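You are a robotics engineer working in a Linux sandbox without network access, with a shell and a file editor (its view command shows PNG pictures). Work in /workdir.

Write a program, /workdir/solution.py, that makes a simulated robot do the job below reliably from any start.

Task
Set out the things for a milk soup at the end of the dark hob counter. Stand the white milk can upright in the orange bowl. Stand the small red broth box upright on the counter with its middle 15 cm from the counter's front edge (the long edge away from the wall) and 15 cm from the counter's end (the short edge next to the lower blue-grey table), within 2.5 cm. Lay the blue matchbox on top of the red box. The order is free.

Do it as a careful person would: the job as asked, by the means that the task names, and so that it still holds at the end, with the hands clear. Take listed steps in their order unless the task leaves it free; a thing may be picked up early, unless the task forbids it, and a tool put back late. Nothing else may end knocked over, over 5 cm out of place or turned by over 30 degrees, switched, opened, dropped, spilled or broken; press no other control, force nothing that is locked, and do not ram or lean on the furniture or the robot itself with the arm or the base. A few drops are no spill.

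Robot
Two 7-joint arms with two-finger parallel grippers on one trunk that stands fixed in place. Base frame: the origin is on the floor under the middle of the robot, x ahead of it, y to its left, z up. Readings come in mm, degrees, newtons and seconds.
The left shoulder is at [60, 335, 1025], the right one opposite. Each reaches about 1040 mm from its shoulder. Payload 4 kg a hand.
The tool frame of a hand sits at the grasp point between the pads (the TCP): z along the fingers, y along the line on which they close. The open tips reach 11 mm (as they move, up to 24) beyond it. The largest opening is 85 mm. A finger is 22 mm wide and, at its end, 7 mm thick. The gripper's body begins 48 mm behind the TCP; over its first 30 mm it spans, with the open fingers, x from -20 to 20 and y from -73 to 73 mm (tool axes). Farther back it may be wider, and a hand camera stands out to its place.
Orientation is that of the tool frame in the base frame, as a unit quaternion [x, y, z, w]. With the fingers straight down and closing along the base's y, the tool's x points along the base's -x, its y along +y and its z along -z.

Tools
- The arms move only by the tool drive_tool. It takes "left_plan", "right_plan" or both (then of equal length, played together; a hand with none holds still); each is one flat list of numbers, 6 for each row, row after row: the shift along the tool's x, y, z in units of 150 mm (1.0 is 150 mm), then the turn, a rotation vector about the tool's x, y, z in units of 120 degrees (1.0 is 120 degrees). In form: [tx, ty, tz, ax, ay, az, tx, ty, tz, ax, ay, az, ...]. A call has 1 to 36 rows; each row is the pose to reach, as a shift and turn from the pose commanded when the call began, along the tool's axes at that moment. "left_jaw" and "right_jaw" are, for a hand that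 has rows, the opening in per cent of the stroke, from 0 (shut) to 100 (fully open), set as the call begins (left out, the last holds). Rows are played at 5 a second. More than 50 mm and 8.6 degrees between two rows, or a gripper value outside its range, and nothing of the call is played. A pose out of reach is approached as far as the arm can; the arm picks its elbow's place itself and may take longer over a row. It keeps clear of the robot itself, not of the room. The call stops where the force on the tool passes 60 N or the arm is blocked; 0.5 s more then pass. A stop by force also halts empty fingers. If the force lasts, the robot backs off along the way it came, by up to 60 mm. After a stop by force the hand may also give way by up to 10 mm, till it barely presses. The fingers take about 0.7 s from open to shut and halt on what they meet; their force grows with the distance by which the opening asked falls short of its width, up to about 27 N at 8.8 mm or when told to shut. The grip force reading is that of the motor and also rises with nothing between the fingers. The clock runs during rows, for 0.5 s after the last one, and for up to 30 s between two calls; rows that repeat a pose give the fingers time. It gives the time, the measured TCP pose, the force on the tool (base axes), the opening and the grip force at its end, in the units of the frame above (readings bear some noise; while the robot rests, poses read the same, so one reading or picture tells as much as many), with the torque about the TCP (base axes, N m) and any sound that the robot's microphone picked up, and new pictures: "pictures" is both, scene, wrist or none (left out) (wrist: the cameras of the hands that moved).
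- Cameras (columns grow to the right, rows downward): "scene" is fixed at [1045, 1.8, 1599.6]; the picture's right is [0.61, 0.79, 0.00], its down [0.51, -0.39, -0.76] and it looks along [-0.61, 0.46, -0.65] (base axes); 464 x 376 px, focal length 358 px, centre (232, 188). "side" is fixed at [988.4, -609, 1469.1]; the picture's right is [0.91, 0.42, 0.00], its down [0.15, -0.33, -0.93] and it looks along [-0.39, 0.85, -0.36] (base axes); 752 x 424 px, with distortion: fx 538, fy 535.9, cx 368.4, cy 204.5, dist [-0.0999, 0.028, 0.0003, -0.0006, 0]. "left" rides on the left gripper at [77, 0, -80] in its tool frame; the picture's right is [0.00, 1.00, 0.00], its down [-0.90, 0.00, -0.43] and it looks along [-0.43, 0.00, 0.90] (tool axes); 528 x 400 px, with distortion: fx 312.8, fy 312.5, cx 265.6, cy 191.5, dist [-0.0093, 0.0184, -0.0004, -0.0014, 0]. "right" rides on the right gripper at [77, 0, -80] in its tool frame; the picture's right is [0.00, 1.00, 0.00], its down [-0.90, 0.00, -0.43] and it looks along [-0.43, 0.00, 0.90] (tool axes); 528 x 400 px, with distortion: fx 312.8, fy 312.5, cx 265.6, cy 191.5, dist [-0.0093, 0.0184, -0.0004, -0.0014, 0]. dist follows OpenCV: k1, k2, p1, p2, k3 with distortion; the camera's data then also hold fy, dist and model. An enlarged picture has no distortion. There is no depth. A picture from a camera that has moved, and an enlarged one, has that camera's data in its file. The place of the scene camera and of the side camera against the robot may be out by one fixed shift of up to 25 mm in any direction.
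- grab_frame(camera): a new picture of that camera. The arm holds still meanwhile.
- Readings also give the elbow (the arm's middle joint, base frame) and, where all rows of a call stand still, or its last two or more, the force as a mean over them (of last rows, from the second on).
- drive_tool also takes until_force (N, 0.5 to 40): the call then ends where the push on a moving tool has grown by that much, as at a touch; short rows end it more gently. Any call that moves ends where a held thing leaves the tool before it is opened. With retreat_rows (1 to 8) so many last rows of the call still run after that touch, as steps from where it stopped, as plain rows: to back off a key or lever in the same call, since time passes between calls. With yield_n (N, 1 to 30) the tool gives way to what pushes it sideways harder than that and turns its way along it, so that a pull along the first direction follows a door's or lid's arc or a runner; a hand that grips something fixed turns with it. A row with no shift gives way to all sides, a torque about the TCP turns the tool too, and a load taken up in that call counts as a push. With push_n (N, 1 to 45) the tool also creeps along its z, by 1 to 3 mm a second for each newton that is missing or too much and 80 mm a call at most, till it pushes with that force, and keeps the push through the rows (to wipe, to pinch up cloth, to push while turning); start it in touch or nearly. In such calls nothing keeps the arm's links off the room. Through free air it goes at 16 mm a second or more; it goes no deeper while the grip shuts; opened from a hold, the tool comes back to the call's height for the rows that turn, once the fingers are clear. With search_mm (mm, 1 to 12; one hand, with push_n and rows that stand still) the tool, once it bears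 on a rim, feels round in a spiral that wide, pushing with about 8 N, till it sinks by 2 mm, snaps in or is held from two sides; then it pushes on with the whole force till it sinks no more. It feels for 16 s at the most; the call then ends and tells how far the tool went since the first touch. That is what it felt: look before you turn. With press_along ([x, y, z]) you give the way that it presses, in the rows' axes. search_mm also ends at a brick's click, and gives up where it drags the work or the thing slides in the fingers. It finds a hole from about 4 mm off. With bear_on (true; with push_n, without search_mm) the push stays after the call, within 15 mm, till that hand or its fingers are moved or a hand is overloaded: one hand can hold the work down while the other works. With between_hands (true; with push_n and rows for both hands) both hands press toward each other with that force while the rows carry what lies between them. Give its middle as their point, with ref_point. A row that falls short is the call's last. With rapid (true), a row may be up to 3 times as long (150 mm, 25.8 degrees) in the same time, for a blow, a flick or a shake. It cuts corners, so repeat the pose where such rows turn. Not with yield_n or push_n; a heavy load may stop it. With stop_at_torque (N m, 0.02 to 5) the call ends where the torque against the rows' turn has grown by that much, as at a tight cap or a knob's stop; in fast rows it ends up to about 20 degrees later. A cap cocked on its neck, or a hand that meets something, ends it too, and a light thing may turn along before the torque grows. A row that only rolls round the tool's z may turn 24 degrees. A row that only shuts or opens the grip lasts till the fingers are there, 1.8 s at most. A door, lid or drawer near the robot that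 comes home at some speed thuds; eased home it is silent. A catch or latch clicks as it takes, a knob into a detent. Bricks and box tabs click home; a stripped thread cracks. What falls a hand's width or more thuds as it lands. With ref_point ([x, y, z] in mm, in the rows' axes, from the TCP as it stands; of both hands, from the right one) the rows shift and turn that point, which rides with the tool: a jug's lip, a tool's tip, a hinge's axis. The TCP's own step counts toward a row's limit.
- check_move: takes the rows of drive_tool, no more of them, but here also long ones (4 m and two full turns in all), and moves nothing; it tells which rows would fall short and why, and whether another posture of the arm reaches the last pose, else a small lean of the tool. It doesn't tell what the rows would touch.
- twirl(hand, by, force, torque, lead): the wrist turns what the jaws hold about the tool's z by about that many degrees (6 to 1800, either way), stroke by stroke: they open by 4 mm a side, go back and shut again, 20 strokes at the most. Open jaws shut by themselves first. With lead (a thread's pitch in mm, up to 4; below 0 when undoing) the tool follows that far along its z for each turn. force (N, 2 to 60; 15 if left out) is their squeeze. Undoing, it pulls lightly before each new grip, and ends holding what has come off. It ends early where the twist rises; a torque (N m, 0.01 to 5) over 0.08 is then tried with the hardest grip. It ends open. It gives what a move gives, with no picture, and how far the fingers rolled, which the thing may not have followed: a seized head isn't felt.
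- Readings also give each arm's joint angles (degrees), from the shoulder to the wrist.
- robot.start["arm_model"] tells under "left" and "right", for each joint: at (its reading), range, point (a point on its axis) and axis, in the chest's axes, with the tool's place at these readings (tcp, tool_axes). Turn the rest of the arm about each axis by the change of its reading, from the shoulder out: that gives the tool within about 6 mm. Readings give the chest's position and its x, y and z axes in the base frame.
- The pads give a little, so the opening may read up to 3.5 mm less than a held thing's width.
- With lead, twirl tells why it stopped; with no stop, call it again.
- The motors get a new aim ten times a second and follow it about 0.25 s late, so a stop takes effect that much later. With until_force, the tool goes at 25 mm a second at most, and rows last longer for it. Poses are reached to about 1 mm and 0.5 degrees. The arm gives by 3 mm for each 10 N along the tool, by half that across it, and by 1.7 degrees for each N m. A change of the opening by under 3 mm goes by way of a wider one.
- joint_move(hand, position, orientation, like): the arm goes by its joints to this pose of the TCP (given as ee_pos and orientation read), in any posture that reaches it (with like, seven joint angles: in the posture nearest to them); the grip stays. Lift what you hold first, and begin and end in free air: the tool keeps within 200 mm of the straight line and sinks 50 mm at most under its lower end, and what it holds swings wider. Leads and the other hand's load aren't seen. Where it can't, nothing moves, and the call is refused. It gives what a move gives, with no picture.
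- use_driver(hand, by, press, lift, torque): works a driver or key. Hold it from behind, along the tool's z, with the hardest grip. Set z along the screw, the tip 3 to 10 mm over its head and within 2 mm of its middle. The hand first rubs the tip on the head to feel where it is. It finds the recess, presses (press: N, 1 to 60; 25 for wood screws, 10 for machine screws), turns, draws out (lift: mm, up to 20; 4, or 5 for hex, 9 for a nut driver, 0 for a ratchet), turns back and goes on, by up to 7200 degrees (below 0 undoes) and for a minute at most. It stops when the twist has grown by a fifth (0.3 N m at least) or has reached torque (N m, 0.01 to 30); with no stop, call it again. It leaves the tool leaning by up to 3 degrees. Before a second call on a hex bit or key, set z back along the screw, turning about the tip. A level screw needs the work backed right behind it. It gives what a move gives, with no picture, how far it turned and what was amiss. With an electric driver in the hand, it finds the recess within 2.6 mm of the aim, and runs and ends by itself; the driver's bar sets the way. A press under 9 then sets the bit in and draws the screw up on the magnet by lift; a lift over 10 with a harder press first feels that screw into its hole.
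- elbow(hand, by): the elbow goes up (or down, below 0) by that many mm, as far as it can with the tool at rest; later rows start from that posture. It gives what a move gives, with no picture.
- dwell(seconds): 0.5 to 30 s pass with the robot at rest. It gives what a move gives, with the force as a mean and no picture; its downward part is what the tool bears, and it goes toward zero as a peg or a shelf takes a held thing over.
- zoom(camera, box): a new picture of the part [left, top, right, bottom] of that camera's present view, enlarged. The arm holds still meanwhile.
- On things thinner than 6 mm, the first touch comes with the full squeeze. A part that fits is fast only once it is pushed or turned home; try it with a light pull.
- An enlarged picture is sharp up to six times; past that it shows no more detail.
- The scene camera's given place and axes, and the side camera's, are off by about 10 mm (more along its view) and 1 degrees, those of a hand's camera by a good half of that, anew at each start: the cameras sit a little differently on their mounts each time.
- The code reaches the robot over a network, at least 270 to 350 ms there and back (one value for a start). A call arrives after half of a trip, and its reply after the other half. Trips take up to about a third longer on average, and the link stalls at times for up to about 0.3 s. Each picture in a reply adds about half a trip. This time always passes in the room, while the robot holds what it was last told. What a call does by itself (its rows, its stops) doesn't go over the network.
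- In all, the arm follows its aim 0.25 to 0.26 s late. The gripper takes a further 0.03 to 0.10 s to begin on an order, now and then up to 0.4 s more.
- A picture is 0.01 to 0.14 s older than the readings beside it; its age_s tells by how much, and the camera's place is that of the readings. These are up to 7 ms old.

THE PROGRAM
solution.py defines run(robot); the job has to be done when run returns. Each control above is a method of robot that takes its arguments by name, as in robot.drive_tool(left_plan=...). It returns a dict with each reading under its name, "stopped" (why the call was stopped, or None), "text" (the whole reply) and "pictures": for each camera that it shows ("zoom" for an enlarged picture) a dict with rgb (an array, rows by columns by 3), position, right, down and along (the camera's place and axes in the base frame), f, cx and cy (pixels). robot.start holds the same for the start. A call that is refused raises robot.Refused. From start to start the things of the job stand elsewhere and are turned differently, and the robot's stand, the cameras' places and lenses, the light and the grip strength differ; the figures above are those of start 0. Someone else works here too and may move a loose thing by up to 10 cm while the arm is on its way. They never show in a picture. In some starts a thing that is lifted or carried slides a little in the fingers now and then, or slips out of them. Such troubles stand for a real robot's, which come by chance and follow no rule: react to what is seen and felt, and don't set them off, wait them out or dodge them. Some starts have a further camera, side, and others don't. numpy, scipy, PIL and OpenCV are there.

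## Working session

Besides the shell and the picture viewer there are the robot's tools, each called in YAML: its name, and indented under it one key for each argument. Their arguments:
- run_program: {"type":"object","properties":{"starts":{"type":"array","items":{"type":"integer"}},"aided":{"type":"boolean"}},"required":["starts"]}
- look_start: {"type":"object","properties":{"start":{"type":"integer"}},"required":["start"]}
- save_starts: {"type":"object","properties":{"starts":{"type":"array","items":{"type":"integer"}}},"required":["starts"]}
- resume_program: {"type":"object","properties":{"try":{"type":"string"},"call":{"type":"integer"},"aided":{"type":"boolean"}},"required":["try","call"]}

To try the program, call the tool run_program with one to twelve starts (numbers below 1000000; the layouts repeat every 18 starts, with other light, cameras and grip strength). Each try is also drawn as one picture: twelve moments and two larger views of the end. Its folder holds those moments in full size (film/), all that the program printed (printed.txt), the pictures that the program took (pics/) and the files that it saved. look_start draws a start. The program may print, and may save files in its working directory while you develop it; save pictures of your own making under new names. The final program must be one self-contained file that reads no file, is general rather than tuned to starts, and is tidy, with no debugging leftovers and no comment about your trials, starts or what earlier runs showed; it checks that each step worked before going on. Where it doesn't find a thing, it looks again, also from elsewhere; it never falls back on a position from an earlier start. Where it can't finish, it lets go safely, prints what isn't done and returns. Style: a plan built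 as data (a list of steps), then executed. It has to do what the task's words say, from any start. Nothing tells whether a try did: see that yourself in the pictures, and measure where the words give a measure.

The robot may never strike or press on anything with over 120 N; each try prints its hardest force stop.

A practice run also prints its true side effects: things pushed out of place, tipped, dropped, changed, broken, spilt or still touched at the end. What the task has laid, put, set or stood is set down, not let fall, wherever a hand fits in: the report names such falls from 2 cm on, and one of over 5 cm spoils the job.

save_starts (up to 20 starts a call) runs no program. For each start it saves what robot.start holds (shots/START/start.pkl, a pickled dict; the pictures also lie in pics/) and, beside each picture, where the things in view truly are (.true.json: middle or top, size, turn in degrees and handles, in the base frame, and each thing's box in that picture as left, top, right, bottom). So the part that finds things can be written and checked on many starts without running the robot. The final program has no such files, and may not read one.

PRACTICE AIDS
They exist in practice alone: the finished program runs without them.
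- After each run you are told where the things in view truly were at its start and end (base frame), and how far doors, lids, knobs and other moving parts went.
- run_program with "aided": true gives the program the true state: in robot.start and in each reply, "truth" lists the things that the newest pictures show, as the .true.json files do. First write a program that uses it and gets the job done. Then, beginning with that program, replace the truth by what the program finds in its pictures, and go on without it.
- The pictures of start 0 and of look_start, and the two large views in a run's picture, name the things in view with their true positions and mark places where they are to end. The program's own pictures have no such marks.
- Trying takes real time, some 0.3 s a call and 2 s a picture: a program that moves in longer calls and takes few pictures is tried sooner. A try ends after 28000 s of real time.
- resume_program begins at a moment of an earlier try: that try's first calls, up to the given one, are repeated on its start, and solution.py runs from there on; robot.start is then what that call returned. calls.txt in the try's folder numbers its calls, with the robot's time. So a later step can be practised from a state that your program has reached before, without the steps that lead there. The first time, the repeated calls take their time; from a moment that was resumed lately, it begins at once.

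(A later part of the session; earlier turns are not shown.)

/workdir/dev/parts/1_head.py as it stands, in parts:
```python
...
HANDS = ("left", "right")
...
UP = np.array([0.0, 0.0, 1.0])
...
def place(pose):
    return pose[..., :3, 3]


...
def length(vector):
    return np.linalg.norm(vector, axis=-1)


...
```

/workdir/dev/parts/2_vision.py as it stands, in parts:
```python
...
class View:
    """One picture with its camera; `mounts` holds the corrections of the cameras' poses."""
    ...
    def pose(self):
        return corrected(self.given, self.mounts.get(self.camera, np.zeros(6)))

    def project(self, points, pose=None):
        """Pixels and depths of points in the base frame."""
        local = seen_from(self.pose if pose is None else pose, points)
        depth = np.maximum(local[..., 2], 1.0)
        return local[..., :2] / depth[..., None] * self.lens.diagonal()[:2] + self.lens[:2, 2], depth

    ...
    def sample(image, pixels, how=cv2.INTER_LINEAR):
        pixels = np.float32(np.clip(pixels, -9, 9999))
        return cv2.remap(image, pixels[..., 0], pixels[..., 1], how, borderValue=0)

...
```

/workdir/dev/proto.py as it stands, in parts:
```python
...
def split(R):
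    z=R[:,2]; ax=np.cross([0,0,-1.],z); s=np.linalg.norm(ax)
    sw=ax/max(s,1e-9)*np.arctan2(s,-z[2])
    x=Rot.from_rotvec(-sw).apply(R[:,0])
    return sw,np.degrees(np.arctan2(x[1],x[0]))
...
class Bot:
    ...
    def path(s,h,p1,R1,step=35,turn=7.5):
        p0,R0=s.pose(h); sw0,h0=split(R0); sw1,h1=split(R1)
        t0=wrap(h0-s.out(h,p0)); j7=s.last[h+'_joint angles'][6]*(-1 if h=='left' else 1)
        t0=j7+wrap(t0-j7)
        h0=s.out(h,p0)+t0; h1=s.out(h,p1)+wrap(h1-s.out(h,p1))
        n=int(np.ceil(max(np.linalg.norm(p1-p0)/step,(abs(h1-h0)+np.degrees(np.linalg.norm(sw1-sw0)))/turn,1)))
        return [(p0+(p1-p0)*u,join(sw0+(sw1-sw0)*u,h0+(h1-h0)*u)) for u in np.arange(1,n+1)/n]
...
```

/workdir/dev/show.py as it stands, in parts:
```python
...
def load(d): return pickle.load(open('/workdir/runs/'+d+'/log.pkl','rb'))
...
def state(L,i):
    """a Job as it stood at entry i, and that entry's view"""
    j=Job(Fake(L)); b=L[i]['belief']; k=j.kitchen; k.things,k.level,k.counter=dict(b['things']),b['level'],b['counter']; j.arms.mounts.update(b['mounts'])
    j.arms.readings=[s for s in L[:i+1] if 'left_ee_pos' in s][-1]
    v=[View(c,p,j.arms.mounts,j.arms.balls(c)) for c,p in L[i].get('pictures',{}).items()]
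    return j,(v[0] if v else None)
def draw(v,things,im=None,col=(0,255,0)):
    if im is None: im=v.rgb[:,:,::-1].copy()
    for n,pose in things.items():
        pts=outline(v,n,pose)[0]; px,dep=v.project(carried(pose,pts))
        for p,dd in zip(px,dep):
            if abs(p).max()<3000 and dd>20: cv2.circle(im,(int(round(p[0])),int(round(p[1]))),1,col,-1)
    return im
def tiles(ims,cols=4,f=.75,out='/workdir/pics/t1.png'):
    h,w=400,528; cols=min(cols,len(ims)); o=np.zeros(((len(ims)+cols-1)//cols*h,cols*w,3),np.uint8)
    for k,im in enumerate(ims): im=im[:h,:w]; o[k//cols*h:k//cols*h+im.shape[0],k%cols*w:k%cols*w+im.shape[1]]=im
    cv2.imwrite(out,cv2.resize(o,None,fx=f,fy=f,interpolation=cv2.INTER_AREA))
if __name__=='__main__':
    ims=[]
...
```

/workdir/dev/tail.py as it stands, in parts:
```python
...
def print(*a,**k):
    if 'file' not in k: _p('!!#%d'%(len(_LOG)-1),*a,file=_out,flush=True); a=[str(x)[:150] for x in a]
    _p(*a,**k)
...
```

```bash
cd /workdir; cat runs/021_start694124/out.txt | cut -c1-260; for s in 171725 420445 779953; do echo == $s; cut -c1-260 runs/021_start$s/out.txt; done
```

```text
   corner [ 281.5 -271.5  900. ] support 0.64 0.43
#6 t17 find_things ([('bowl', 'err [ -0.4 -16.1   0. ] up1.0/0'), ('broth', 'err [ -1.1 -15.2   0. ] up1.0/0'), ('match', 'err [ -5.  -14.6   0. ] up1.0/0'), ('agar', 'err [  0.1 -12.9   0. ] up1.0/0'), ('can', 'err [23.8 11.8  0. ] up1.0/0')], 'corner err [-9
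#10 t38 locate ('can', 'right', 'err [-3.8 -5.   0. ] up1.0/0') cpu2.9
#12 t44 locate ('bowl', 'right', 'err [ 0.1 -5.4  0. ] up1.0/0') cpu1.3
#14 t48 locate ('broth', 'right', 'err [ 1.9 -5.7  0. ] up1.0/0') cpu1.1
#16 t53 locate ('match', 'right', 'err [ 2.8 -4.4  0. ] up1.0/0') cpu0.7
#41 t130 calibrate (['left', 'right'], 16, '898.6') cpu28.0
   corner [ 380.2 -251.3  898.6] support 0.89 0.76
   corner [ 383.5 -247.5  898.6] support 0.87 0.55
   corner [ 383.5 -247.5  898.6] support 0.89 0.61
#47 t154 find_corner (3, 'corner err [ 3.5  2.5 -1.4] 0.0') cpu7.7
#51 t174 feel_counter ('899.8', {'left': array([ 4.2, -0.9, -4.8, -0.1, -0.3,  0.6]), 'right': array([-5.9, -2.2,  6.9,  0.1,  0.1, -0. ])}, [('bowl', 'err [ 0.1 -0.2 -0.2] up1.0/0'), ('broth', 'err [ 0.3 -0.1 -0.2] up1.0/0'), ('match', 'err [-0.   0.7 -0.2] u
#53 t182 locate ('bowl', 'left', 'err [ 0.3  0.8 -0.2] up1.0/0') cpu0.9
#55 t187 locate ('can', 'left', 'err [-2.1  1.5 -0.2] up1.0/0') cpu1.2
#55 t187 best_move can right w74 tilt 30>30 off [-1.5  0.  18.6] strain 0.0 0.0 crowd 0.0 0.0 cpu0.1
#61 t206 sag 26 cpu0.0
!!#63 Setback in put can bowl: the fingers did not get hold of the white milk can
#65 t220 recover  cpu0.0
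#67 t226 locate ('bowl', 'left', 'err [ 0.1  0.8 -0.2] up1.0/0') cpu0.8
#71 t235 locate ('can', 'left', 'err [ 0.1  0.3 -0.2] up1.0/0') cpu2.3
#71 t235 best_move can right w74 tilt 45>45 off [-2.1  0.  22.1] strain 0.1 0.1 crowd 0.0 0.0 cpu0.1
#77 t255 sag -4 cpu0.0
#80 t260 sag 2 cpu0.0
#86 t275 locate ('bowl', 'right', 'err [ 0.2 -0.7 -0.2] up1.0/0') cpu2.2
#86 t275 best_move can right w74 tilt 26>45 off [-2.1  0.  22.1] strain 0.2 0.1 crowd 0.0 0.0 cpu0.0
#90 t284 lower 43.3 cpu0.0
#91 t284 sag 14 cpu0.0
!!#91 Setback in put can bowl: the white milk can met something 43 mm too high
!!#92 While putting it back: the right hand fell short by 22 mm and 2 degrees
!!#94 Setback in put can bowl: the right hand fell short by 19 mm and 2 degrees
#96 t306 recover  cpu0.0
#105 t327 locate ('bowl', 'right', 'err [-0.8  0.5 -0.2] up1.0/0') cpu1.6
#109 t336 locate ('can', 'right', 'err [ 2.1  0.  -4.2] up1.0/0') cpu2.5
#109 t336 best_move can right w74 tilt 60>60 off [-2.5  0.7 29.5] strain 0.1 0.1 crowd 0.0 0.0 cpu0.1
#114 t347 sag -3 cpu0.0
#117 t353 sag -7 cpu0.0
#122 t366 lower -4.1 cpu0.0
#126 t376 locate ('bowl', 'right', 'err [-0.8  0.7 -0.2] up1.0/0') cpu0.6
#128 t379 locate ('can', 'right', 'err [ 0.7 -0.3 -0.2] up1.0/0') cpu1.3
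#130 t384 locate ('broth', 'right', 'err [ 0.6  0.4 -0.2] up1.0/0') cpu0.9
#130 t384 best_move broth right w30 tilt 30>30 off [-3.   0.   5.2] strain 0.1 0.1 crowd 0.0 0.0 cpu0.5
#134 t396 sag 1 cpu0.0
#137 t402 sag 4 cpu0.0
#139 t408 lower 21.5 cpu0.0
#140 t408 sag 38 cpu0.0
#145 t424 locate ('broth', 'left', 'err [ 0.8  0.  -0.2] up1.0/0') cpu1.2
#147 t428 locate ('broth', 'left', 'err [ 0.5  0.2 -0.2] up1.0/0') cpu1.0
#150 t440 locate ('match', 'right', 'err [-0.3  0.2 -0.2] up1.0/0') cpu1.4
#150 t440 best_move match right w36 tilt -0>-0 off [ 0. -0. 24.] strain 0.1 0.0 crowd 0.0 1.8 cpu0.4
#155 t454 sag -3 cpu0.0
#158 t460 sag 0 cpu0.0
#163 t472 lower 0.9 cpu0.0
#168 t488 locate ('broth', 'left', 'err [-1.   1.8 -0.2] up1.0/0') cpu1.2
#170 t491 locate ('match', 'left', 'err [ 0.8  0.  -0.2] up1.0/0') cpu1.1
#172 t497 locate ('bowl', 'left', 'err [-0.   2.  -0.2] up1.0/0') cpu0.6
#175 t509 locate ('can', 'right', 'err [ 1.  -0.5 -0.2] up1.0/0') cpu1.3
#178 t521 locate ('broth', 'left', 'err [ 0.2  0.8 -0.2] up1.0/0') cpu1.1
#180 t524 locate ('broth', 'left', 'err [ 0.5  0.8 -0.2] up1.0/0') cpu0.9
#182 t528 locate ('match', 'left', 'err [ 0.8  0.5 -0.2] up1.0/0') cpu1.0
!!#183 Done: the can stands in the bowl, the broth box on its spot and the matchbox lies on top.
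peak MB 271 cpu 82
== 171725
   corner [ 399.6 -300.7  900. ] support 0.27 0.33
#7 t20 find_things ([('bowl', 'err [28.8 12.4  0. ] up1.0/0'), ('broth', 'err [  2.2 -27.4   0. ] up1.0/0'), ('match', 'err [ -9.2 -26.7   0. ] up1.0/0'), ('agar', '[861.9 132.4 950. ] up1.0'), ('can', 'err [31.8  8.8  0. ] up1.0/0')], 'corner err [ 19.6 -50.7
#11 t42 locate ('can', 'right', 'err [1.5 2.1 0. ] up1.0/0') cpu4.1
#13 t48 locate ('bowl', 'right', 'err [0.8 2.4 0. ] up1.0/0') cpu1.3
#15 t53 locate ('broth', 'right', 'err [-1.   1.1  0. ] up1.0/0') cpu0.9
#17 t58 locate ('match', 'right', 'err [-2.   2.9  0. ] up1.0/0') cpu1.1
#42 t134 calibrate (['left', 'right'], 16, '897.6') cpu29.5
   corner [ 380.5 -250.5  897.6] support 0.82 0.79
   corner [ 380.5 -247.5  897.6] support 0.81 0.50
   corner [ 380.5 -247.5  897.6] support 0.83 0.60
#48 t159 find_corner (3, 'corner err [ 0.5  2.5 -2.4] 0.0') cpu7.9
#53 t185 feel_counter ('899.8', {'left': array([ -2.9,   4.5, -10.9,  -0.6,  -0.3,  -0.6]), 'right': array([  2.3,   4.5, -18.1,  -0.1,   0.3,  -0.5])}, [('bowl', 'err [-0.1 -0.8 -0.2] up1.0/0'), ('broth', 'err [-0.  -0.1 -0.2] up1.0/0'), ('match', 'err [-0.2 
#55 t193 locate ('bowl', 'right', 'err [-0.6 -1.6 -0.2] up1.0/0') cpu0.7
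#57 t198 locate ('can', 'right', 'err [-0.6 -0.9 -0.2] up1.0/0') cpu1.6
#57 t198 best_move can right w74 tilt 60>60 off [-2.6  0.  25.5] strain 0.4 0.1 crowd 0.0 0.0 cpu0.3
#62 t210 sag -3 cpu0.0
#65 t216 sag -2 cpu0.0
#70 t230 lower 6.9 cpu0.0
#74 t239 locate ('bowl', 'right', 'err [-0.3 -1.1 -0.2] up1.0/0') cpu0.7
#76 t242 locate ('can', 'right', 'err [ 0.2 -0.1 -0.2] up1.0/0') cpu1.3
#78 t247 locate ('broth', 'right', 'err [-0.  -0.1 -0.2] up1.0/0') cpu0.9
#78 t247 best_move broth left w30 tilt 10>10 off [-3.9  0.  22.2] strain 0.0 0.0 crowd 0.8 0.0 cpu0.5
#84 t270 sag 4 cpu0.0
#87 t275 sag 2 cpu0.0
#90 t288 lower 0.4 cpu0.0
#94 t296 locate ('broth', 'left', 'err [ 0.5  1.  -0.2] up1.0/0') cpu0.7
#96 t300 locate ('broth', 'left', 'err [ 0.8  0.8 -0.2] up1.0/0') cpu0.9
#100 t315 locate ('match', 'right', 'err [-1.  -0.2 -0.2] up1.0/0') cpu1.4
#100 t315 best_move match right w55 tilt 10>10 off [ 0.   3.9 22.2] strain 0.1 0.0 crowd 0.0 2.4 cpu0.4
#105 t328 sag -1 cpu0.0
#108 t334 sag -1 cpu0.0
#113 t348 lower 4.5 cpu0.0
#118 t363 locate ('broth', 'left', 'err [ 0.5  1.2 -0.2] up1.0/0') cpu1.1
#120 t367 locate ('match', 'left', 'err [ 0.5  0.  -0.2] up1.0/0') cpu0.9
#122 t371 locate ('bowl', 'left', 'err [ 0.2  0.2 -0.2] up1.0/0') cpu1.0
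#124 t375 locate ('can', 'left', 'err [ 1.4 -0.8 -0.2] up1.0/0') cpu1.6
#126 t380 locate ('broth', 'left', 'err [ 0.2  0.5 -0.2] up1.0/0') cpu1.0
#128 t384 locate ('broth', 'left', 'err [ 0.   0.2 -0.2] up1.0/0') cpu1.0
#130 t388 locate ('match', 'left', 'err [ 0.   0.2 -0.2] up1.0/0') cpu1.0
!!#131 Done: the can stands in the bowl, the broth box on its spot and the matchbox lies on top.
peak MB 249 cpu 72
== 420445
   corner [308.5 -25.5 900. ] support 0.90 0.00
#5 t14 find_things ([('bowl', 'err [ 4.3 17.6  0. ] up1.0/0'), ('broth', 'err [3.8 3.4 0. ] up1.0/0'), ('match', 'err [-5.1 31.9  0. ] up1.0/0'), ('agar', '[888.1 105.9 950. ] up1.0'), ('can', 'err [-22.8 560.    0. ] up1.0/0')], 'corner err [-21.5 224.5   0. 
#7 t29 locate ('can', 'left', 'err [-24.5 565.    0. ] up1.0/0') cpu2.5
#9 t36 locate ('bowl', 'left', 'err [2.8 3.3 0. ] up1.0/0') cpu1.0
#11 t40 locate ('broth', 'left', 'err [3.  1.9 0. ] up1.0/0') cpu1.6
#13 t45 locate ('match', 'left', 'err [2.7 3.7 0. ] up1.0/0') cpu1.3
#38 t122 calibrate (['left', 'right'], 16, '900.1') cpu29.4
   corner [492.8 -63.  900.1] support 0.29 0.01
   corner [ 332.5 -202.5  900.1] support 0.82 0.08
   corner [ 332.5 -169.5  900.1] support 0.81 0.06
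   corner [ 332.5 -205.5  900.1] support 0.86 0.01
   corner [ 332.5 -169.5  900.1] support 0.84 0.06
   corner [ 332.5 -169.5  900.1] support 0.84 0.10
!!#56 Setback in find_corner: the counter's corner was not found
#57 t188 recover  cpu0.0
   corner [ 332.5 -169.5  900.1] support 0.85 0.07
   corner [ 332.5 -214.5  900.1] support 0.85 0.00
   corner [ 332.5 -169.5  900.1] support 0.85 0.07
   corner [ 332.5 -130.5  900.1] support 0.88 0.06
   corner [ 332.5 -169.5  900.1] support 0.86 0.07
   corner [ 332.5 -196.5  900.1] support 0.87 0.03
!!#76 Setback in find_corner: the counter's corner was not found
#77 t251 recover  cpu0.0
   corner [ 332.5 -169.5  900.1] support 0.86 0.07
   corner [ 332.5 -214.5  900.1] support 0.86 0.00
   corner [ 332.5 -169.5  900.1] support 0.86 0.07
   corner [ 332.5 -130.5  900.1] support 0.89 0.06
   corner [ 332.5 -169.5  900.1] support 0.86 0.07
   corner [ 332.5 -193.5  900.1] support 0.87 0.03
!!#96 Setback in find_corner: the counter's corner was not found
#97 t315 recover  cpu0.0
   corner [ 332.5 -169.5  900.1] support 0.86 0.07
   corner [ 332.5 -214.5  900.1] support 0.86 0.00
   corner [ 332.5 -169.5  900.1] support 0.86 0.07
   corner [ 332.5 -130.5  900.1] support 0.88 0.06
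   corner [ 332.5 -169.5  900.1] support 0.87 0.07
   corner [ 332.5 -196.5  900.1] support 0.88 0.03
!!#116 Setback in find_corner: the counter's corner was not found
#117 t382 recover  cpu0.0
   corner [ 332.5 -169.5  900.1] support 0.87 0.07
   corner [ 332.5 -214.5  900.1] support 0.86 0.00
   corner [ 332.5 -169.5  900.1] support 0.87 0.07
   corner [ 332.5 -130.5  900.1] support 0.88 0.06
   corner [ 332.5 -169.5  900.1] support 0.87 0.07
   corner [ 332.5 -193.5  900.1] support 0.87 0.03
!!#136 Setback in find_corner: the counter's corner was not found
#137 t449 recover  cpu0.0
   corner [ 332.5 -169.5  900.1] support 0.87 0.07
   corner [ 332.5 -214.5  900.1] support 0.85 0.00
   corner [ 332.5 -169.5  900.1] support 0.87 0.07
   corner [ 332.5 -130.5  900.1] support 0.88 0.06
   corner [ 332.5 -169.5  900.1] support 0.87 0.07
   corner [ 332.5 -193.5  900.1] support 0.87 0.03
!!#156 Setback in find_corner: the counter's corner was not found
#157 t518 recover  cpu0.0
   corner [ 332.5 -169.5  900.1] support 0.87 0.07
   corner [ 332.5 -214.5  900.1] support 0.86 0.00
   corner [ 332.5 -169.5  900.1] support 0.87 0.07
   corner [ 332.5 -130.5  900.1] support 0.90 0.06
   corner [ 332.5 -169.5  900.1] support 0.87 0.07
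   corner [ 332.5 -193.5  900.1] support 0.88 0.03
!!#176 Setback in find_corner: the counter's corner was not found
#177 t593 recover  cpu0.0
   corner [ 332.5 -169.5  900.1] support 0.87 0.07
   corner [ 332.5 -214.5  900.1] support 0.86 0.00
   corner [ 332.5 -169.5  900.1] support 0.87 0.07
   corner [ 332.5 -130.5  900.1] support 0.87 0.06
   corner [ 332.5 -169.5  900.1] support 0.87 0.07
   corner [ 332.5 -193.5  900.1] support 0.88 0.03
!!#196 Setback in find_corner: the counter's corner was not found
#197 t670 recover  cpu0.0
!!#197 Not done: put can bowl
!!#197 Not done: put broth spot
!!#197 Not done: put match broth
peak MB 324 cpu 211
== 779953
   corner [ 309.2 -145.9  900. ] support 0.82 0.01
#7 t20 find_things ([('bowl', 'err [-27.8 -46.4   0. ] up1.0/0'), ('broth', 'err [-31.2 -52.3   0. ] up1.0/0'), ('match', 'err [-31.5 -55.3   0. ] up1.0/0'), ('agar', '[762.    9.4 950. ] up1.0'), ('can', 'err [-105.9  467.     0. ] up1.0/0')], 'corner err [-2
#17 t64 locate ('can', 'left', 'err [-110.7  448.     0. ] up1.0/0') cpu4.9
#21 t76 locate ('bowl', 'left', 'err [-3.8  2.1  0. ] up1.0/0') cpu2.5
#23 t82 locate ('broth', 'left', 'err [-2.2  0.9  0. ] up1.0/0') cpu1.1
#25 t87 locate ('match', 'left', 'err [-3.2 -0.3  0. ] up1.0/0') cpu1.1
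#50 t168 calibrate (['left', 'right'], 16, '901.7') cpu32.7
   corner [ 332.5 -250.5  901.7] support 0.89 0.70
   corner [ 332.5 -313.5  901.7] support 0.76 0.42
   corner [ 332.5 -250.5  901.7] support 0.89 0.51
   corner [ 332.5 -250.5  901.7] support 0.89 0.33
   corner [ 332.5 -250.5  901.7] support 0.89 0.54
#63 t217 find_corner (6, 'corner err [ 2.5 -0.5  1.7] 0.0') cpu13.1
#67 t238 feel_counter ('900.0', {'left': array([ 0.3, -4.3, -2.1, -0.4,  0.2,  0.6]), 'right': array([-0.7,  1.7,  3.7,  0.2,  0.6,  0.1])}, [('bowl', 'err [-0.9 -0.5  0. ] up1.0/0'), ('broth', 'err [-0.3 -1.3  0. ] up1.0/0'), ('match', 'err [-0.6 -1.1  0. ] u
#69 t246 locate ('bowl', 'left', 'err [-0.9 -1.   0. ] up1.0/0') cpu1.1
#87 t306 locate ('can', 'right', 'err [-2. -1.  0.] up1.0/0') cpu10.1
#87 t306 best_move can right w74 tilt 30>30 off [-1.5  0.  18.6] strain 0.0 0.0 crowd 0.0 0.0 cpu0.1
#92 t319 sag 0 cpu0.0
#95 t324 sag -1 cpu0.0
#100 t338 lower 0.4 cpu0.0
#104 t346 locate ('bowl', 'right', 'err [-1.7 -1.   0. ] up1.0/0') cpu1.1
#106 t350 locate ('can', 'right', 'err [-0.9 -1.   0. ] up1.0/0') cpu1.9
#108 t356 locate ('broth', 'right', 'err [-1.3 -0.8  0. ] up1.0/0') cpu1.0
#108 t356 best_move broth right w30 tilt 20>20 off [1.5 0.  4.2] strain 0.1 0.1 crowd 0.0 0.0 cpu0.5
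#112 t368 sag -3 cpu0.0
#115 t373 sag -7 cpu0.0
#118 t384 lower 1.2 cpu0.0
#123 t400 locate ('broth', 'left', 'err [-0.8 -1.8  0. ] up1.0/0') cpu1.2
#125 t405 locate ('broth', 'left', 'err [-0.8 -1.5  0. ] up1.0/0') cpu1.1
#127 t411 locate ('match', 'left', 'err [-0.4 -1.8  0. ] up1.0/0') cpu0.9
#127 t411 best_move match right w36 tilt -0>-0 off [ 0. -0. 24.] strain 0.0 0.0 crowd 0.0 1.8 cpu0.5
#133 t431 sag 0 cpu0.0
#136 t436 sag 0 cpu0.0
#141 t448 lower -0.7 cpu0.0
#146 t464 locate ('broth', 'left', 'err [-1.5 -1.5  0. ] up1.0/0') cpu0.8
#148 t468 locate ('match', 'left', 'err [-0.2 -1.2  0. ] up1.0/0') cpu0.7
#150 t472 locate ('bowl', 'left', 'err [-0.7 -0.5  0. ] up1.0/0') cpu1.2
#152 t476 locate ('can', 'left', 'err [-0.7 -1.7  0. ] up1.0/0') cpu1.9
#154 t482 locate ('broth', 'left', 'err [-1.  -1.5  0. ] up1.0/0') cpu0.8
#156 t485 locate ('broth', 'left', 'err [-1.2 -1.5  0. ] up1.0/0') cpu0.8
#158 t489 locate ('match', 'left', 'err [-0.5 -1.5  0. ] up1.0/0') cpu0.7
!!#159 Done: the can stands in the bowl, the broth box on its spot and the matchbox lies on top.
peak MB 264 cpu 89
```

```bash
cd /workdir; ls runs/020_start694124/pics | grep png | sed -n 25,60p; ls runs/020_start694124/film
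```

```text
064_left.png
066_left.png
074_left.png
077_left.png
078_scene.png
082_right.png
084_right.png
088_right.png
094_left.png
096_left.png
099_left.png
101_left.png
102_scene.png
104_left.png
106_left.png
110_left.png
118_left.png
120_left.png
121_scene.png
123_left.png
125_left.png
130_scene.png
131_left.png
137_left.png
140_left.png
142_left.png
144_left.png
149_right.png
151_right.png
156_left.png
158_left.png
161_left.png
169_left.png
172_left.png
175_right.png
176_scene.png
00_0s.png
01_33s.png
02_58s.png
03_83s.png
04_106s.png
05_151s.png
06_195s.png
07_246s.png
08_299s.png
09_355s.png
10_439s.png
11_516s.png
```

```bash
cd /workdir; cat > dev/mont.py <<'E'
"""mont.py run name,name... : montage of a run's pictures"""
import sys,cv2,numpy as np,glob
d=sys.argv[1]; ims=[]
lo,hi=map(int,sys.argv[2].split('-'))
for f in sorted(glob.glob('/workdir/runs/%s/pics/*.png'%d)):
    n=int(f.split('/')[-1][:3])
    if lo<=n<=hi:
        im=cv2.imread(f); im=cv2.resize(im,(528,400)); cv2.putText(im,f.split('/')[-1],(5,18),0,.6,(0,255,255),2); ims.append(im)
cols=int(sys.argv[3]) if len(sys.argv)>3 else 4
o=np.zeros(((len(ims)+cols-1)//cols*400,cols*528,3),np.uint8)
for k,im in enumerate(ims): o[k//cols*400:k//cols*400+400,k%cols*528:k%cols*528+528]=im
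cv2.imwrite('/workdir/pics/t1.png',cv2.resize(o,None,fx=.7,fy=.7,interpolation=cv2.INTER_AREA))
E
python dev/mont.py 020_start694124 77-135 4; ls runs/020_start694124/pics | head -5; cat runs/020_start694124/pics/082_right.json | head -30
```

```text
000_left.json
000_left.png
000_right.json
000_right.png
000_scene.json
{"position": [781.0, -196.6, 1154.0], "right": [-0.0022, -1.0, 0.0006], "down": [-0.9965, 0.0021, -0.0841], "along": [0.0841, -0.0007, -0.9965], "f": 312.8, "cx": 265.6, "cy": 191.5, "fy": 312.5, "dist": [-0.0093, 0.0184, -0.0004, -0.0014, 0], "model": "radial", "age_s": 0.038}
```

View /workdir/pics/t1.png

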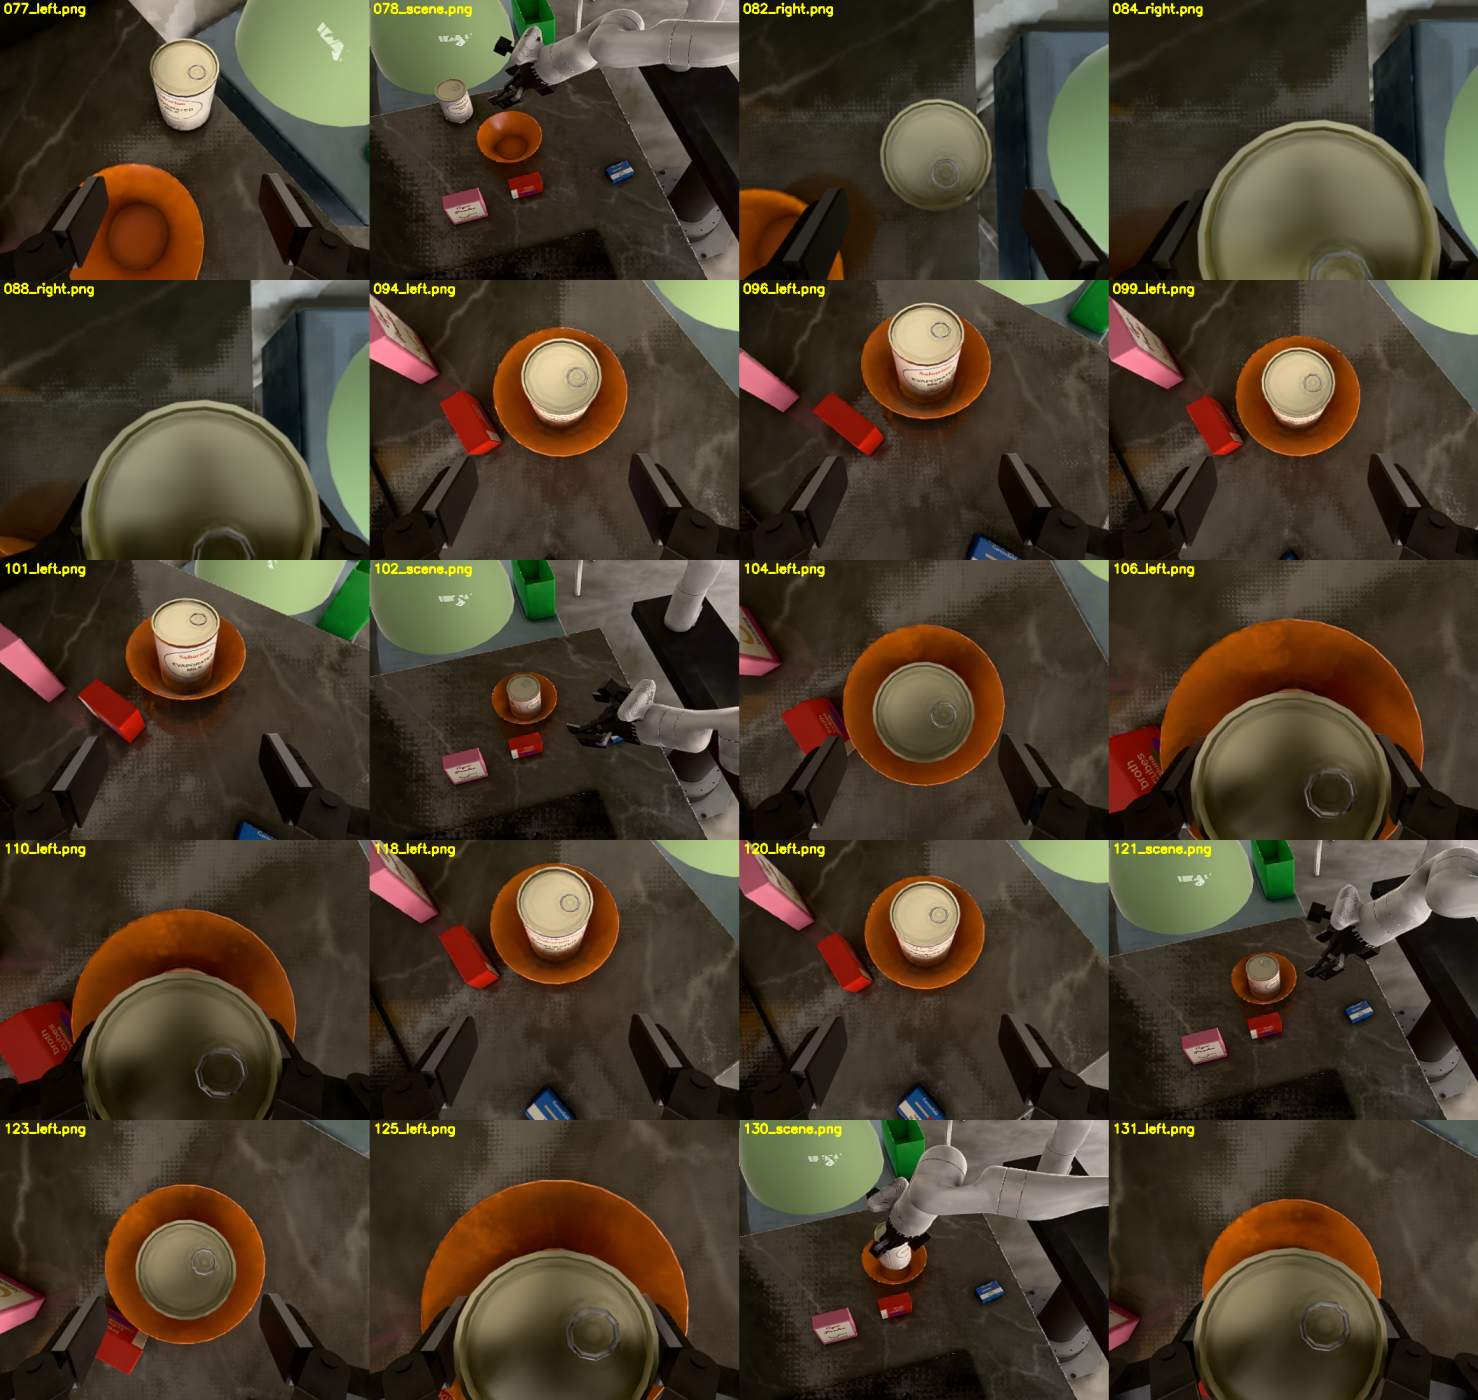

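```bash
cd /workdir; for d in runs/01[6-9]_* runs/020_*; do grep -H -v '^Done' $d/printed.txt | cut -c6-200; done; echo; grep -H -E "lower (-?[0-9]{2}|[5-9])" runs/*/out.txt | cut -c6-120
```

```text
016_start326877/printed.txt:Setback in put can bowl: the white milk can has moved
016_start589334/printed.txt:Setback in put match broth: the blue matchbox has moved
016_start801567/printed.txt:Setback in put can bowl: the white milk can has moved
016_start97174/printed.txt:Setback in put can bowl: the white milk can has moved
017_start169554/printed.txt:Setback in put match broth: the blue matchbox has moved
017_start850485/printed.txt:Setback in put broth spot: the red broth box has moved
018_start105789/printed.txt:Setback in put can bowl: the white milk can has moved
018_start105789/printed.txt:Setback in put can bowl: the white milk can has moved
018_start116890/printed.txt:Setback in put match broth: the blue matchbox has moved
018_start36018/printed.txt:Setback in put broth spot: the red broth box has moved
018_start58234/printed.txt:Setback in put broth spot: the red broth box has moved
018_start83567/printed.txt:Setback in put broth spot: the red broth box has moved
019_start316540/printed.txt:Setback in put broth spot: the red broth box has moved
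019_start420445/printed.txt:Setback in find_corner: the counter's corner was not found
019_start420445/printed.txt:Setback in find_corner: the counter's corner was not found
019_start420445/printed.txt:Setback in find_corner: the counter's corner was not found
019_start420445/printed.txt:Setback in find_corner: the counter's corner was not found
019_start420445/printed.txt:Setback in find_corner: the counter's corner was not found
019_start420445/printed.txt:Setback in find_corner: the counter's corner was not found
019_start420445/printed.txt:Setback in find_corner: the counter's corner was not found
019_start420445/printed.txt:Setback in find_corner: the counter's corner was not found
019_start420445/printed.txt:Not done: put can bowl
019_start420445/printed.txt:Not done: put broth spot
019_start420445/printed.txt:Not done: put match broth
020_start171725/printed.txt:Setback in put can bowl: the white milk can met something 28 mm too high
020_start380832/printed.txt:Setback in put broth spot: the red broth box has moved
020_start691752/printed.txt:Setback in put can bowl: the white milk can has moved
020_start694124/printed.txt:Setback in put can bowl: the right hand was stopped: stopped in row 19 (right hand): the held thing left the tool; the commanded pose is now the measured one
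020_start694124/printed.txt:Setback in put can bowl: the white milk can slid in the fingers
020_start694124/printed.txt:Setback in put broth spot: the red broth box has moved
020_start779953/printed.txt:Setback in find_corner: the counter's corner was not found
020_start779953/printed.txt:Setback in find_corner: the counter's corner was not found
020_start779953/printed.txt:Setback in find_corner: the counter's corner was not found
020_start779953/printed.txt:Setback in find_corner: the counter's corner was not found
020_start779953/printed.txt:Setback in find_corner: the counter's corner was not found
020_start779953/printed.txt:Setback in find_corner: the counter's corner was not found

007_start8/out.txt:#142 t408 lower 11.4 cpu0.0
007_start8/out.txt:#160 t471 lower 6.1 cpu0.0
007_start8/out.txt:#178 t529 lower 8.2 cpu0.0
007_start8/out.txt:#196 t587 lower 10.1 cpu0.0
007_start8/out.txt:#214 t645 lower 5.3 cpu0.0
007_start8/out.txt:#231 t701 lower 12.9 cpu0.0
007_start8/out.txt:#248 t757 lower 22.2 cpu0.0
007_start8/out.txt:#291 t889 lower 6.8 cpu0.0
007_start8/out.txt:#309 t948 lower 6.2 cpu0.0
007_start8/out.txt:#327 t1007 lower 8.4 cpu0.0
007_start8/out.txt:#363 t1126 lower 6.0 cpu0.0
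007_start8/out.txt:#381 t1184 lower 10.9 cpu0.0
007_start8/out.txt:#402 t1250 lower 14.4 cpu0.0
007_start8/out.txt:#419 t1306 lower 21.1 cpu0.0
007_start8/out.txt:#436 t1362 lower 25.6 cpu0.0
007_start8/out.txt:#453 t1417 lower 26.6 cpu0.0
007_start8/out.txt:#470 t1475 lower 21.4 cpu0.0
007_start8/out.txt:#488 t1534 lower 5.6 cpu0.0
008_start8/out.txt:#106 t299 lower 13.1 cpu0.0
009_start1/out.txt:#85 t257 lower 36.8 cpu0.0
011_start2012/out.txt:#113 t367 lower 7.3 cpu0.0
012_start12005/out.txt:#94 t312 lower 29.4 cpu0.0
013_start17007/out.txt:#82 t266 lower 6.1 cpu0.0
013_start17007/out.txt:#100 t314 lower 7.8 cpu0.0
013_start17007/out.txt:#195 t603 lower 5.4 cpu0.0
015_start21011/out.txt:#67 t241 lower 13.8 cpu0.0
021_start171725/out.txt:#70 t230 lower 6.9 cpu0.0
021_start694124/out.txt:#90 t284 lower 43.3 cpu0.0
021_start694124/out.txt:#139 t408 lower 21.5 cpu0.0
```

```bash
cd /workdir; ls -d runs/* | awk -F_ '{print $1}' | uniq -c; ls runs/*/log.pkl | wc -l; du -sh runs; df -h /workdir | tail -1; grep -H -E "left the tool|slipped|slid" runs/*/printed.txt | cut -c6-170
```

```text
      1 runs/002
      1 runs/003
      3 runs/004
     12 runs/005
      1 runs/006
      8 runs/007
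      4 runs/008
      7 runs/009
      8 runs/010
      8 runs/011
      8 runs/012
      8 runs/013
      8 runs/015
      9 runs/016
      9 runs/017
      9 runs/018
      9 runs/019
      9 runs/020
      4 runs/021
73
5.2G	runs
/dev/vda        252G  6.7G   75G   9% /
007_start8/printed.txt:Setback in put can bowl: the right hand was stopped: stopped in row 13 (right hand): the held thing left the tool; the commanded pose is now t
007_start8/printed.txt:Setback in put can bowl: the white milk can slid in the fingers
007_start8/printed.txt:Setback in put can bowl: the white milk can slid in the fingers
007_start8/printed.txt:Setback in put can bowl: the white milk can slid in the fingers
007_start8/printed.txt:Setback in put can bowl: the white milk can slid in the fingers
008_start8/printed.txt:Setback in put can bowl: the white milk can slid in the fingers
011_start1001/printed.txt:Setback in put match broth: the right hand was stopped: stopped in row 13 (right hand): the held thing left the tool; the commanded pose is
012_start13001/printed.txt:Setback in put can bowl: the white milk can slid in the fingers
012_start16004/printed.txt:Setback in put can bowl: the right hand was stopped: stopped in row 12 (right hand): the held thing left the tool; the commanded pose is n
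012_start16004/printed.txt:Setback in put can bowl: the left hand was stopped: stopped in row 10 (left hand): the held thing left the tool; the commanded pose is now
012_start17007/printed.txt:Setback in put can bowl: the right hand was stopped: stopped in row 14 (right hand): the held thing left the tool; the commanded pose is n
013_start18011/printed.txt:Setback in put match broth: the right hand was stopped: stopped in row 13 (right hand): the held thing left the tool; the commanded pose i
020_start694124/printed.txt:Setback in put can bowl: the right hand was stopped: stopped in row 19 (right hand): the held thing left the tool; the commanded pose is 
020_start694124/printed.txt:Setback in put can bowl: the white milk can slid in the fingers
```

```bash
cd /workdir; cat > dev/inhand.py <<'E'
"""collects the in-hand pictures of the aided runs"""
import sys,os; sys.path.insert(0,'/workdir/dev')
from show import *
N={'evaporated milk can':'can','melamine bowl':'bowl','broth cube box':'broth','safety match box':'match','agar powder box':'agar'}
out=[]
for f in sorted(glob.glob('/workdir/runs/*/log.pkl')):
    d=f.split('/')[-2]
    if int(d[:3])<7: continue
    try: L=load(d)
    except Exception as e: print(d,e); continue
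    if 'belief' not in L[-1] or 'truth' not in L[0]: continue
    rd=None; ref=None; last=None
    for i,r in enumerate(L):
        if 'left_ee_pos' in r: rd=r
        c=r['call']
        if c[0]!='grab_frame' or c[1]['camera'] not in HANDS or 'belief' not in r: continue
        h=c[1]['camera']; gap=rd[h+'_finger_gap']; tool=np.array(rd[h+'_ee_pos'])
        T={N[t['name']]:t for t in r.get('truth') or [] if t['name'] in N}
        B=r['belief']['things']
        near=[n for n in B if n in('can','broth','match') and length(place(B[n])-tool)<45]
        if not near: continue
        n=min(near,key=lambda n:length(place(B[n])-tool))
        if n not in T: continue
        held=abs(gap-{'can':74}.get(n,gap))<6 and rd[h+'_finger_force']>3
        j,v=state(L,i)
        e=dict(run=d,i=i,name=n,held=held,pic=r['pictures'][h],cam=h,mounts=dict(j.arms.mounts),balls=v.robot_balls,things=B,tool=j.arms.pose(h),truth=T[n],gap=gap,level=r['belief']['level'],counter=r['belief']['counter'])
        if not held: ref=len(out)
        e['ref']=ref; out.append(e)
pickle.dump(out,open('/workdir/dev/inhand.pkl','wb'))
print(len(out),sum(e['held'] for e in out))
for k,e in enumerate(out):
    err=np.array(e['truth']['centre'])-place(e['things'][e['name']])
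    if length(err)>5 or e['truth']['tilt']>4 and abs(e['things'][e['name']][2,2])>.99: print(k,e['run'],e['i'],e['name'],e['held'],err.round(0),e['truth']['tilt'])
E
python dev/inhand.py
```

```text
576 341
15 007_start8 190 broth True [ 2.  0. -5.] 0
19 007_start8 226 broth True [ 1.  1. -5.] 0
30 007_start8 321 broth True [ 2. -0. -6.] 0
32 007_start8 339 broth True [ 4. -1. -4.] 0
38 007_start8 397 broth True [ 3.  0. -4.] 0
48 007_start8 482 broth True [  0.  -0. -10.] 1
84 009_start1 84 can True [ -4.  -2. -36.] 3
85 009_start1 86 can True [ -5.  -2. -36.] 2
110 009_start6 85 broth False [ 76. -41.   0.] 0
160 010_start14 88 broth False [-51.   2.   0.] 0
166 010_start15 62 can False [70. 24.  0.] 0
188 010_start17 103 match False [ 11. -69.  -0.] 0
263 011_start4007 135 match True [ 0.  0. -0.] 180
286 012_start12005 95 can False [  4.  -5. -29.] 90
339 012_start17007 60 can False [91. 30.  0.] 0
341 012_start17007 77 can True [ -0.   1. -23.] 0
366 013_start11008 137 match True [-0.  0. -3.] 179
368 013_start11008 142 match True [ 0. -0. -3.] 179
369 013_start11008 154 match False [ 0. -2. -0.] 180
370 013_start11008 157 match True [ 0. -0. -1.] 180
396 013_start17007 60 can False [41. 83.  0.] 0
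399 013_start17007 80 can True [ 1.  2. -6.] 0
404 013_start17007 134 match False [0. 0. 0.] 180
405 013_start17007 137 match True [-1. -1. -0.] 180
406 013_start17007 151 match False [ 0. -1.  0.] 180
407 013_start17007 154 match True [-0. -0. -3.] 180
408 013_start17007 167 match False [0. 0. 0.] 180
409 013_start17007 170 match True [-1. -0. -0.] 180
444 013_start18011 133 match False [1. 1. 0.] 180
445 013_start18011 136 match True [ 1.  0. -2.] 180
506 015_start21011 66 can True [  1.  -1. -11.] 4
519 015_start22002 102 match False [75. 52.  0.] 0
526 015_start22013 80 broth False [95.  5.  0.] 0
538 015_start23005 83 broth False [78. 61.  0.] 0
552 021_start694124 61 can False [96.  6.  0.] 0
555 021_start694124 84 can True [  5.   1. -41.] 10
556 021_start694124 86 can True [  0.   0. -42.] 16
557 021_start694124 89 can True [  6.  10. -40.] 2
558 021_start694124 91 can True [  5.   8. -40.] 5
560 021_start694124 117 can True [-3.  0.  5.] 0
564 021_start694124 140 broth True [  2.   0. -21.] 0
```

```bash
cd /workdir; cat > dev/ih_show.py <<'E'
import sys; sys.path.insert(0,'/workdir/dev')
from show import *
D=pickle.load(open('/workdir/dev/inhand.pkl','rb'))
def V(e): return View(e['cam'],e['pic'],e['mounts'],e['balls'])
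if __name__=='__main__':
    ims=[]
    for k in map(int,sys.argv[1].split(',')):
        e=D[k]; v=V(e); n=e['name']; im=draw(v,{n:e['things'][n]})
        tp=e['things'][n].copy(); tp[:3,3]=e['truth']['centre']; draw(v,{n:tp},im,(0,0,255))
        cv2.putText(im,'%d %s #%d'%(k,e['run'],e['i']),(5,15),0,.5,(0,255,255)); ims.append(im)
    tiles(ims,f=.7)
E
python dev/ih_show.py 82,83,84,85,340,341,504,506,553,555,557,559,560,562,564,48
```

```text
(no output)
```

View /workdir/pics/t1.png

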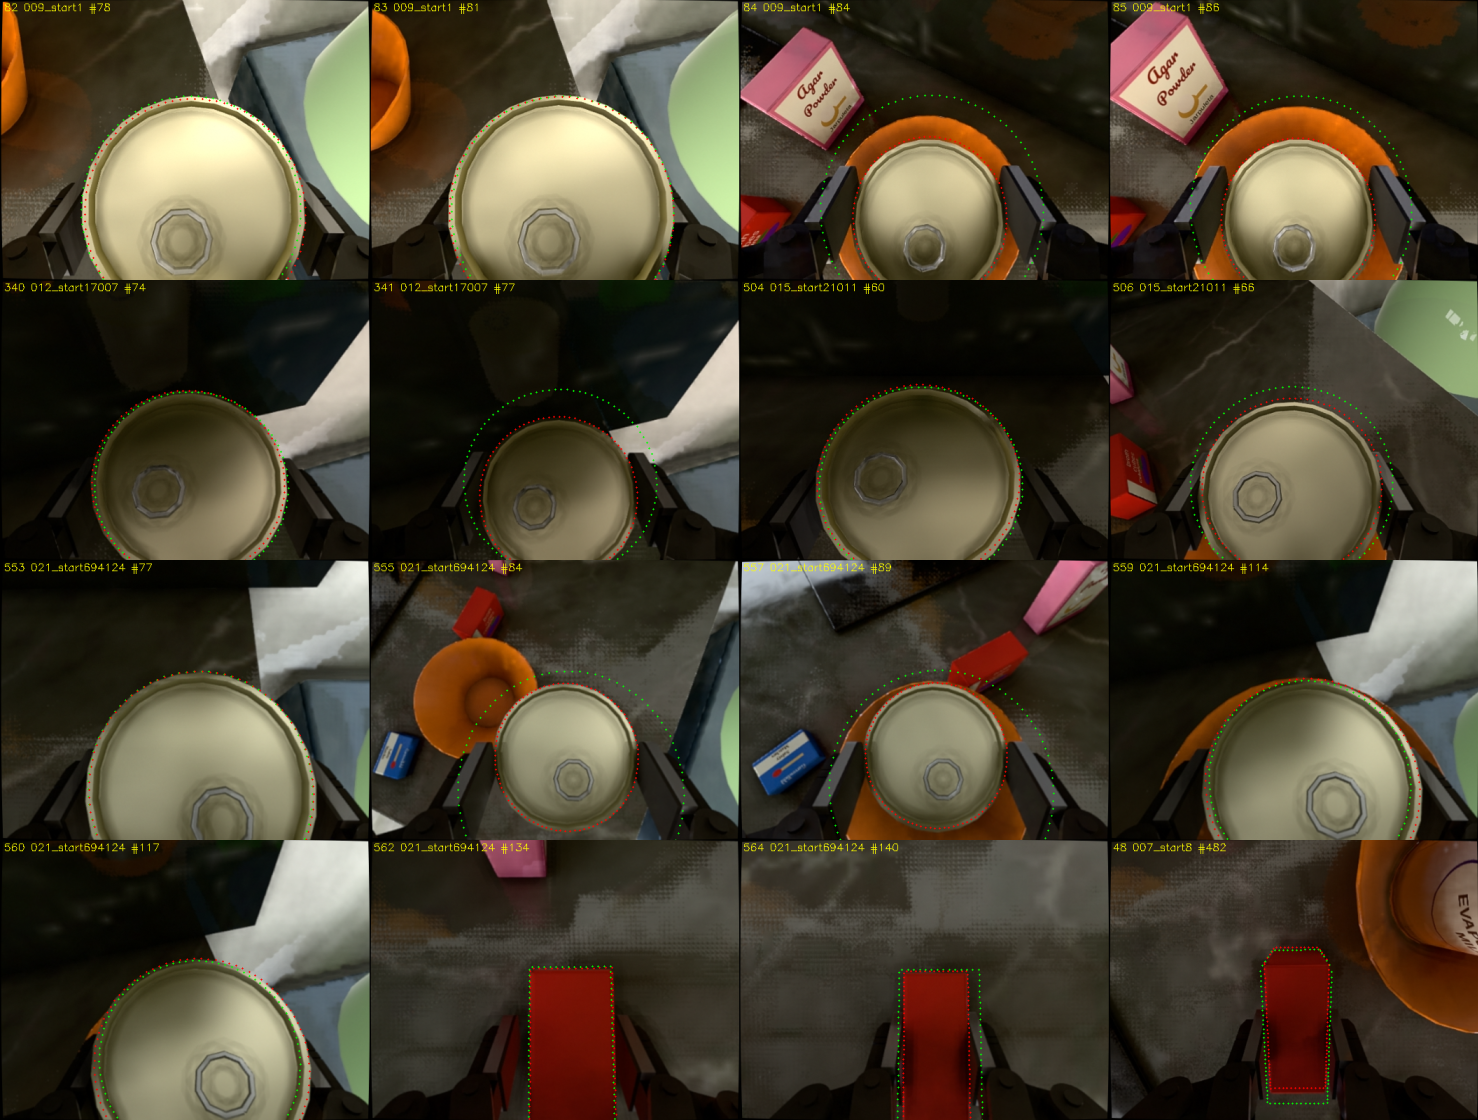

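```bash
cd /workdir; cat > dev/ih_prof.py <<'E'
from ih_show import *
rows=[]
for k,e in enumerate(D):
    if e['name']!='can' or not e['held'] or e['truth']['tilt']>1: continue
    v=V(e); c=np.array(e['truth']['centre'])+UP*50
    r=np.arange(24,44,.2); a=np.radians(np.arange(0,360,2))
    P=c+np.dstack([np.outer(np.cos(a),r),np.outer(np.sin(a),r),np.zeros((len(a),len(r)))])
    px,_=v.project(P); im=v.sample(v.rgb,px); ok=v.sample(np.float32(v.inside),px)[:,-1]>.9
    im=np.roll(im,-np.argmax(ok&~np.roll(ok,1)),0)
    rows.append(im)
print(len(rows))
rows=rows[::max(1,len(rows)//56)][:56]
o=np.vstack([np.hstack(rows[i:i+14]) for i in range(0,len(rows)//14*14,14)])
cv2.imwrite('/workdir/pics/t1.png',o[:,:,::-1])
E
cd dev; python ih_prof.py
```

```text
112
```

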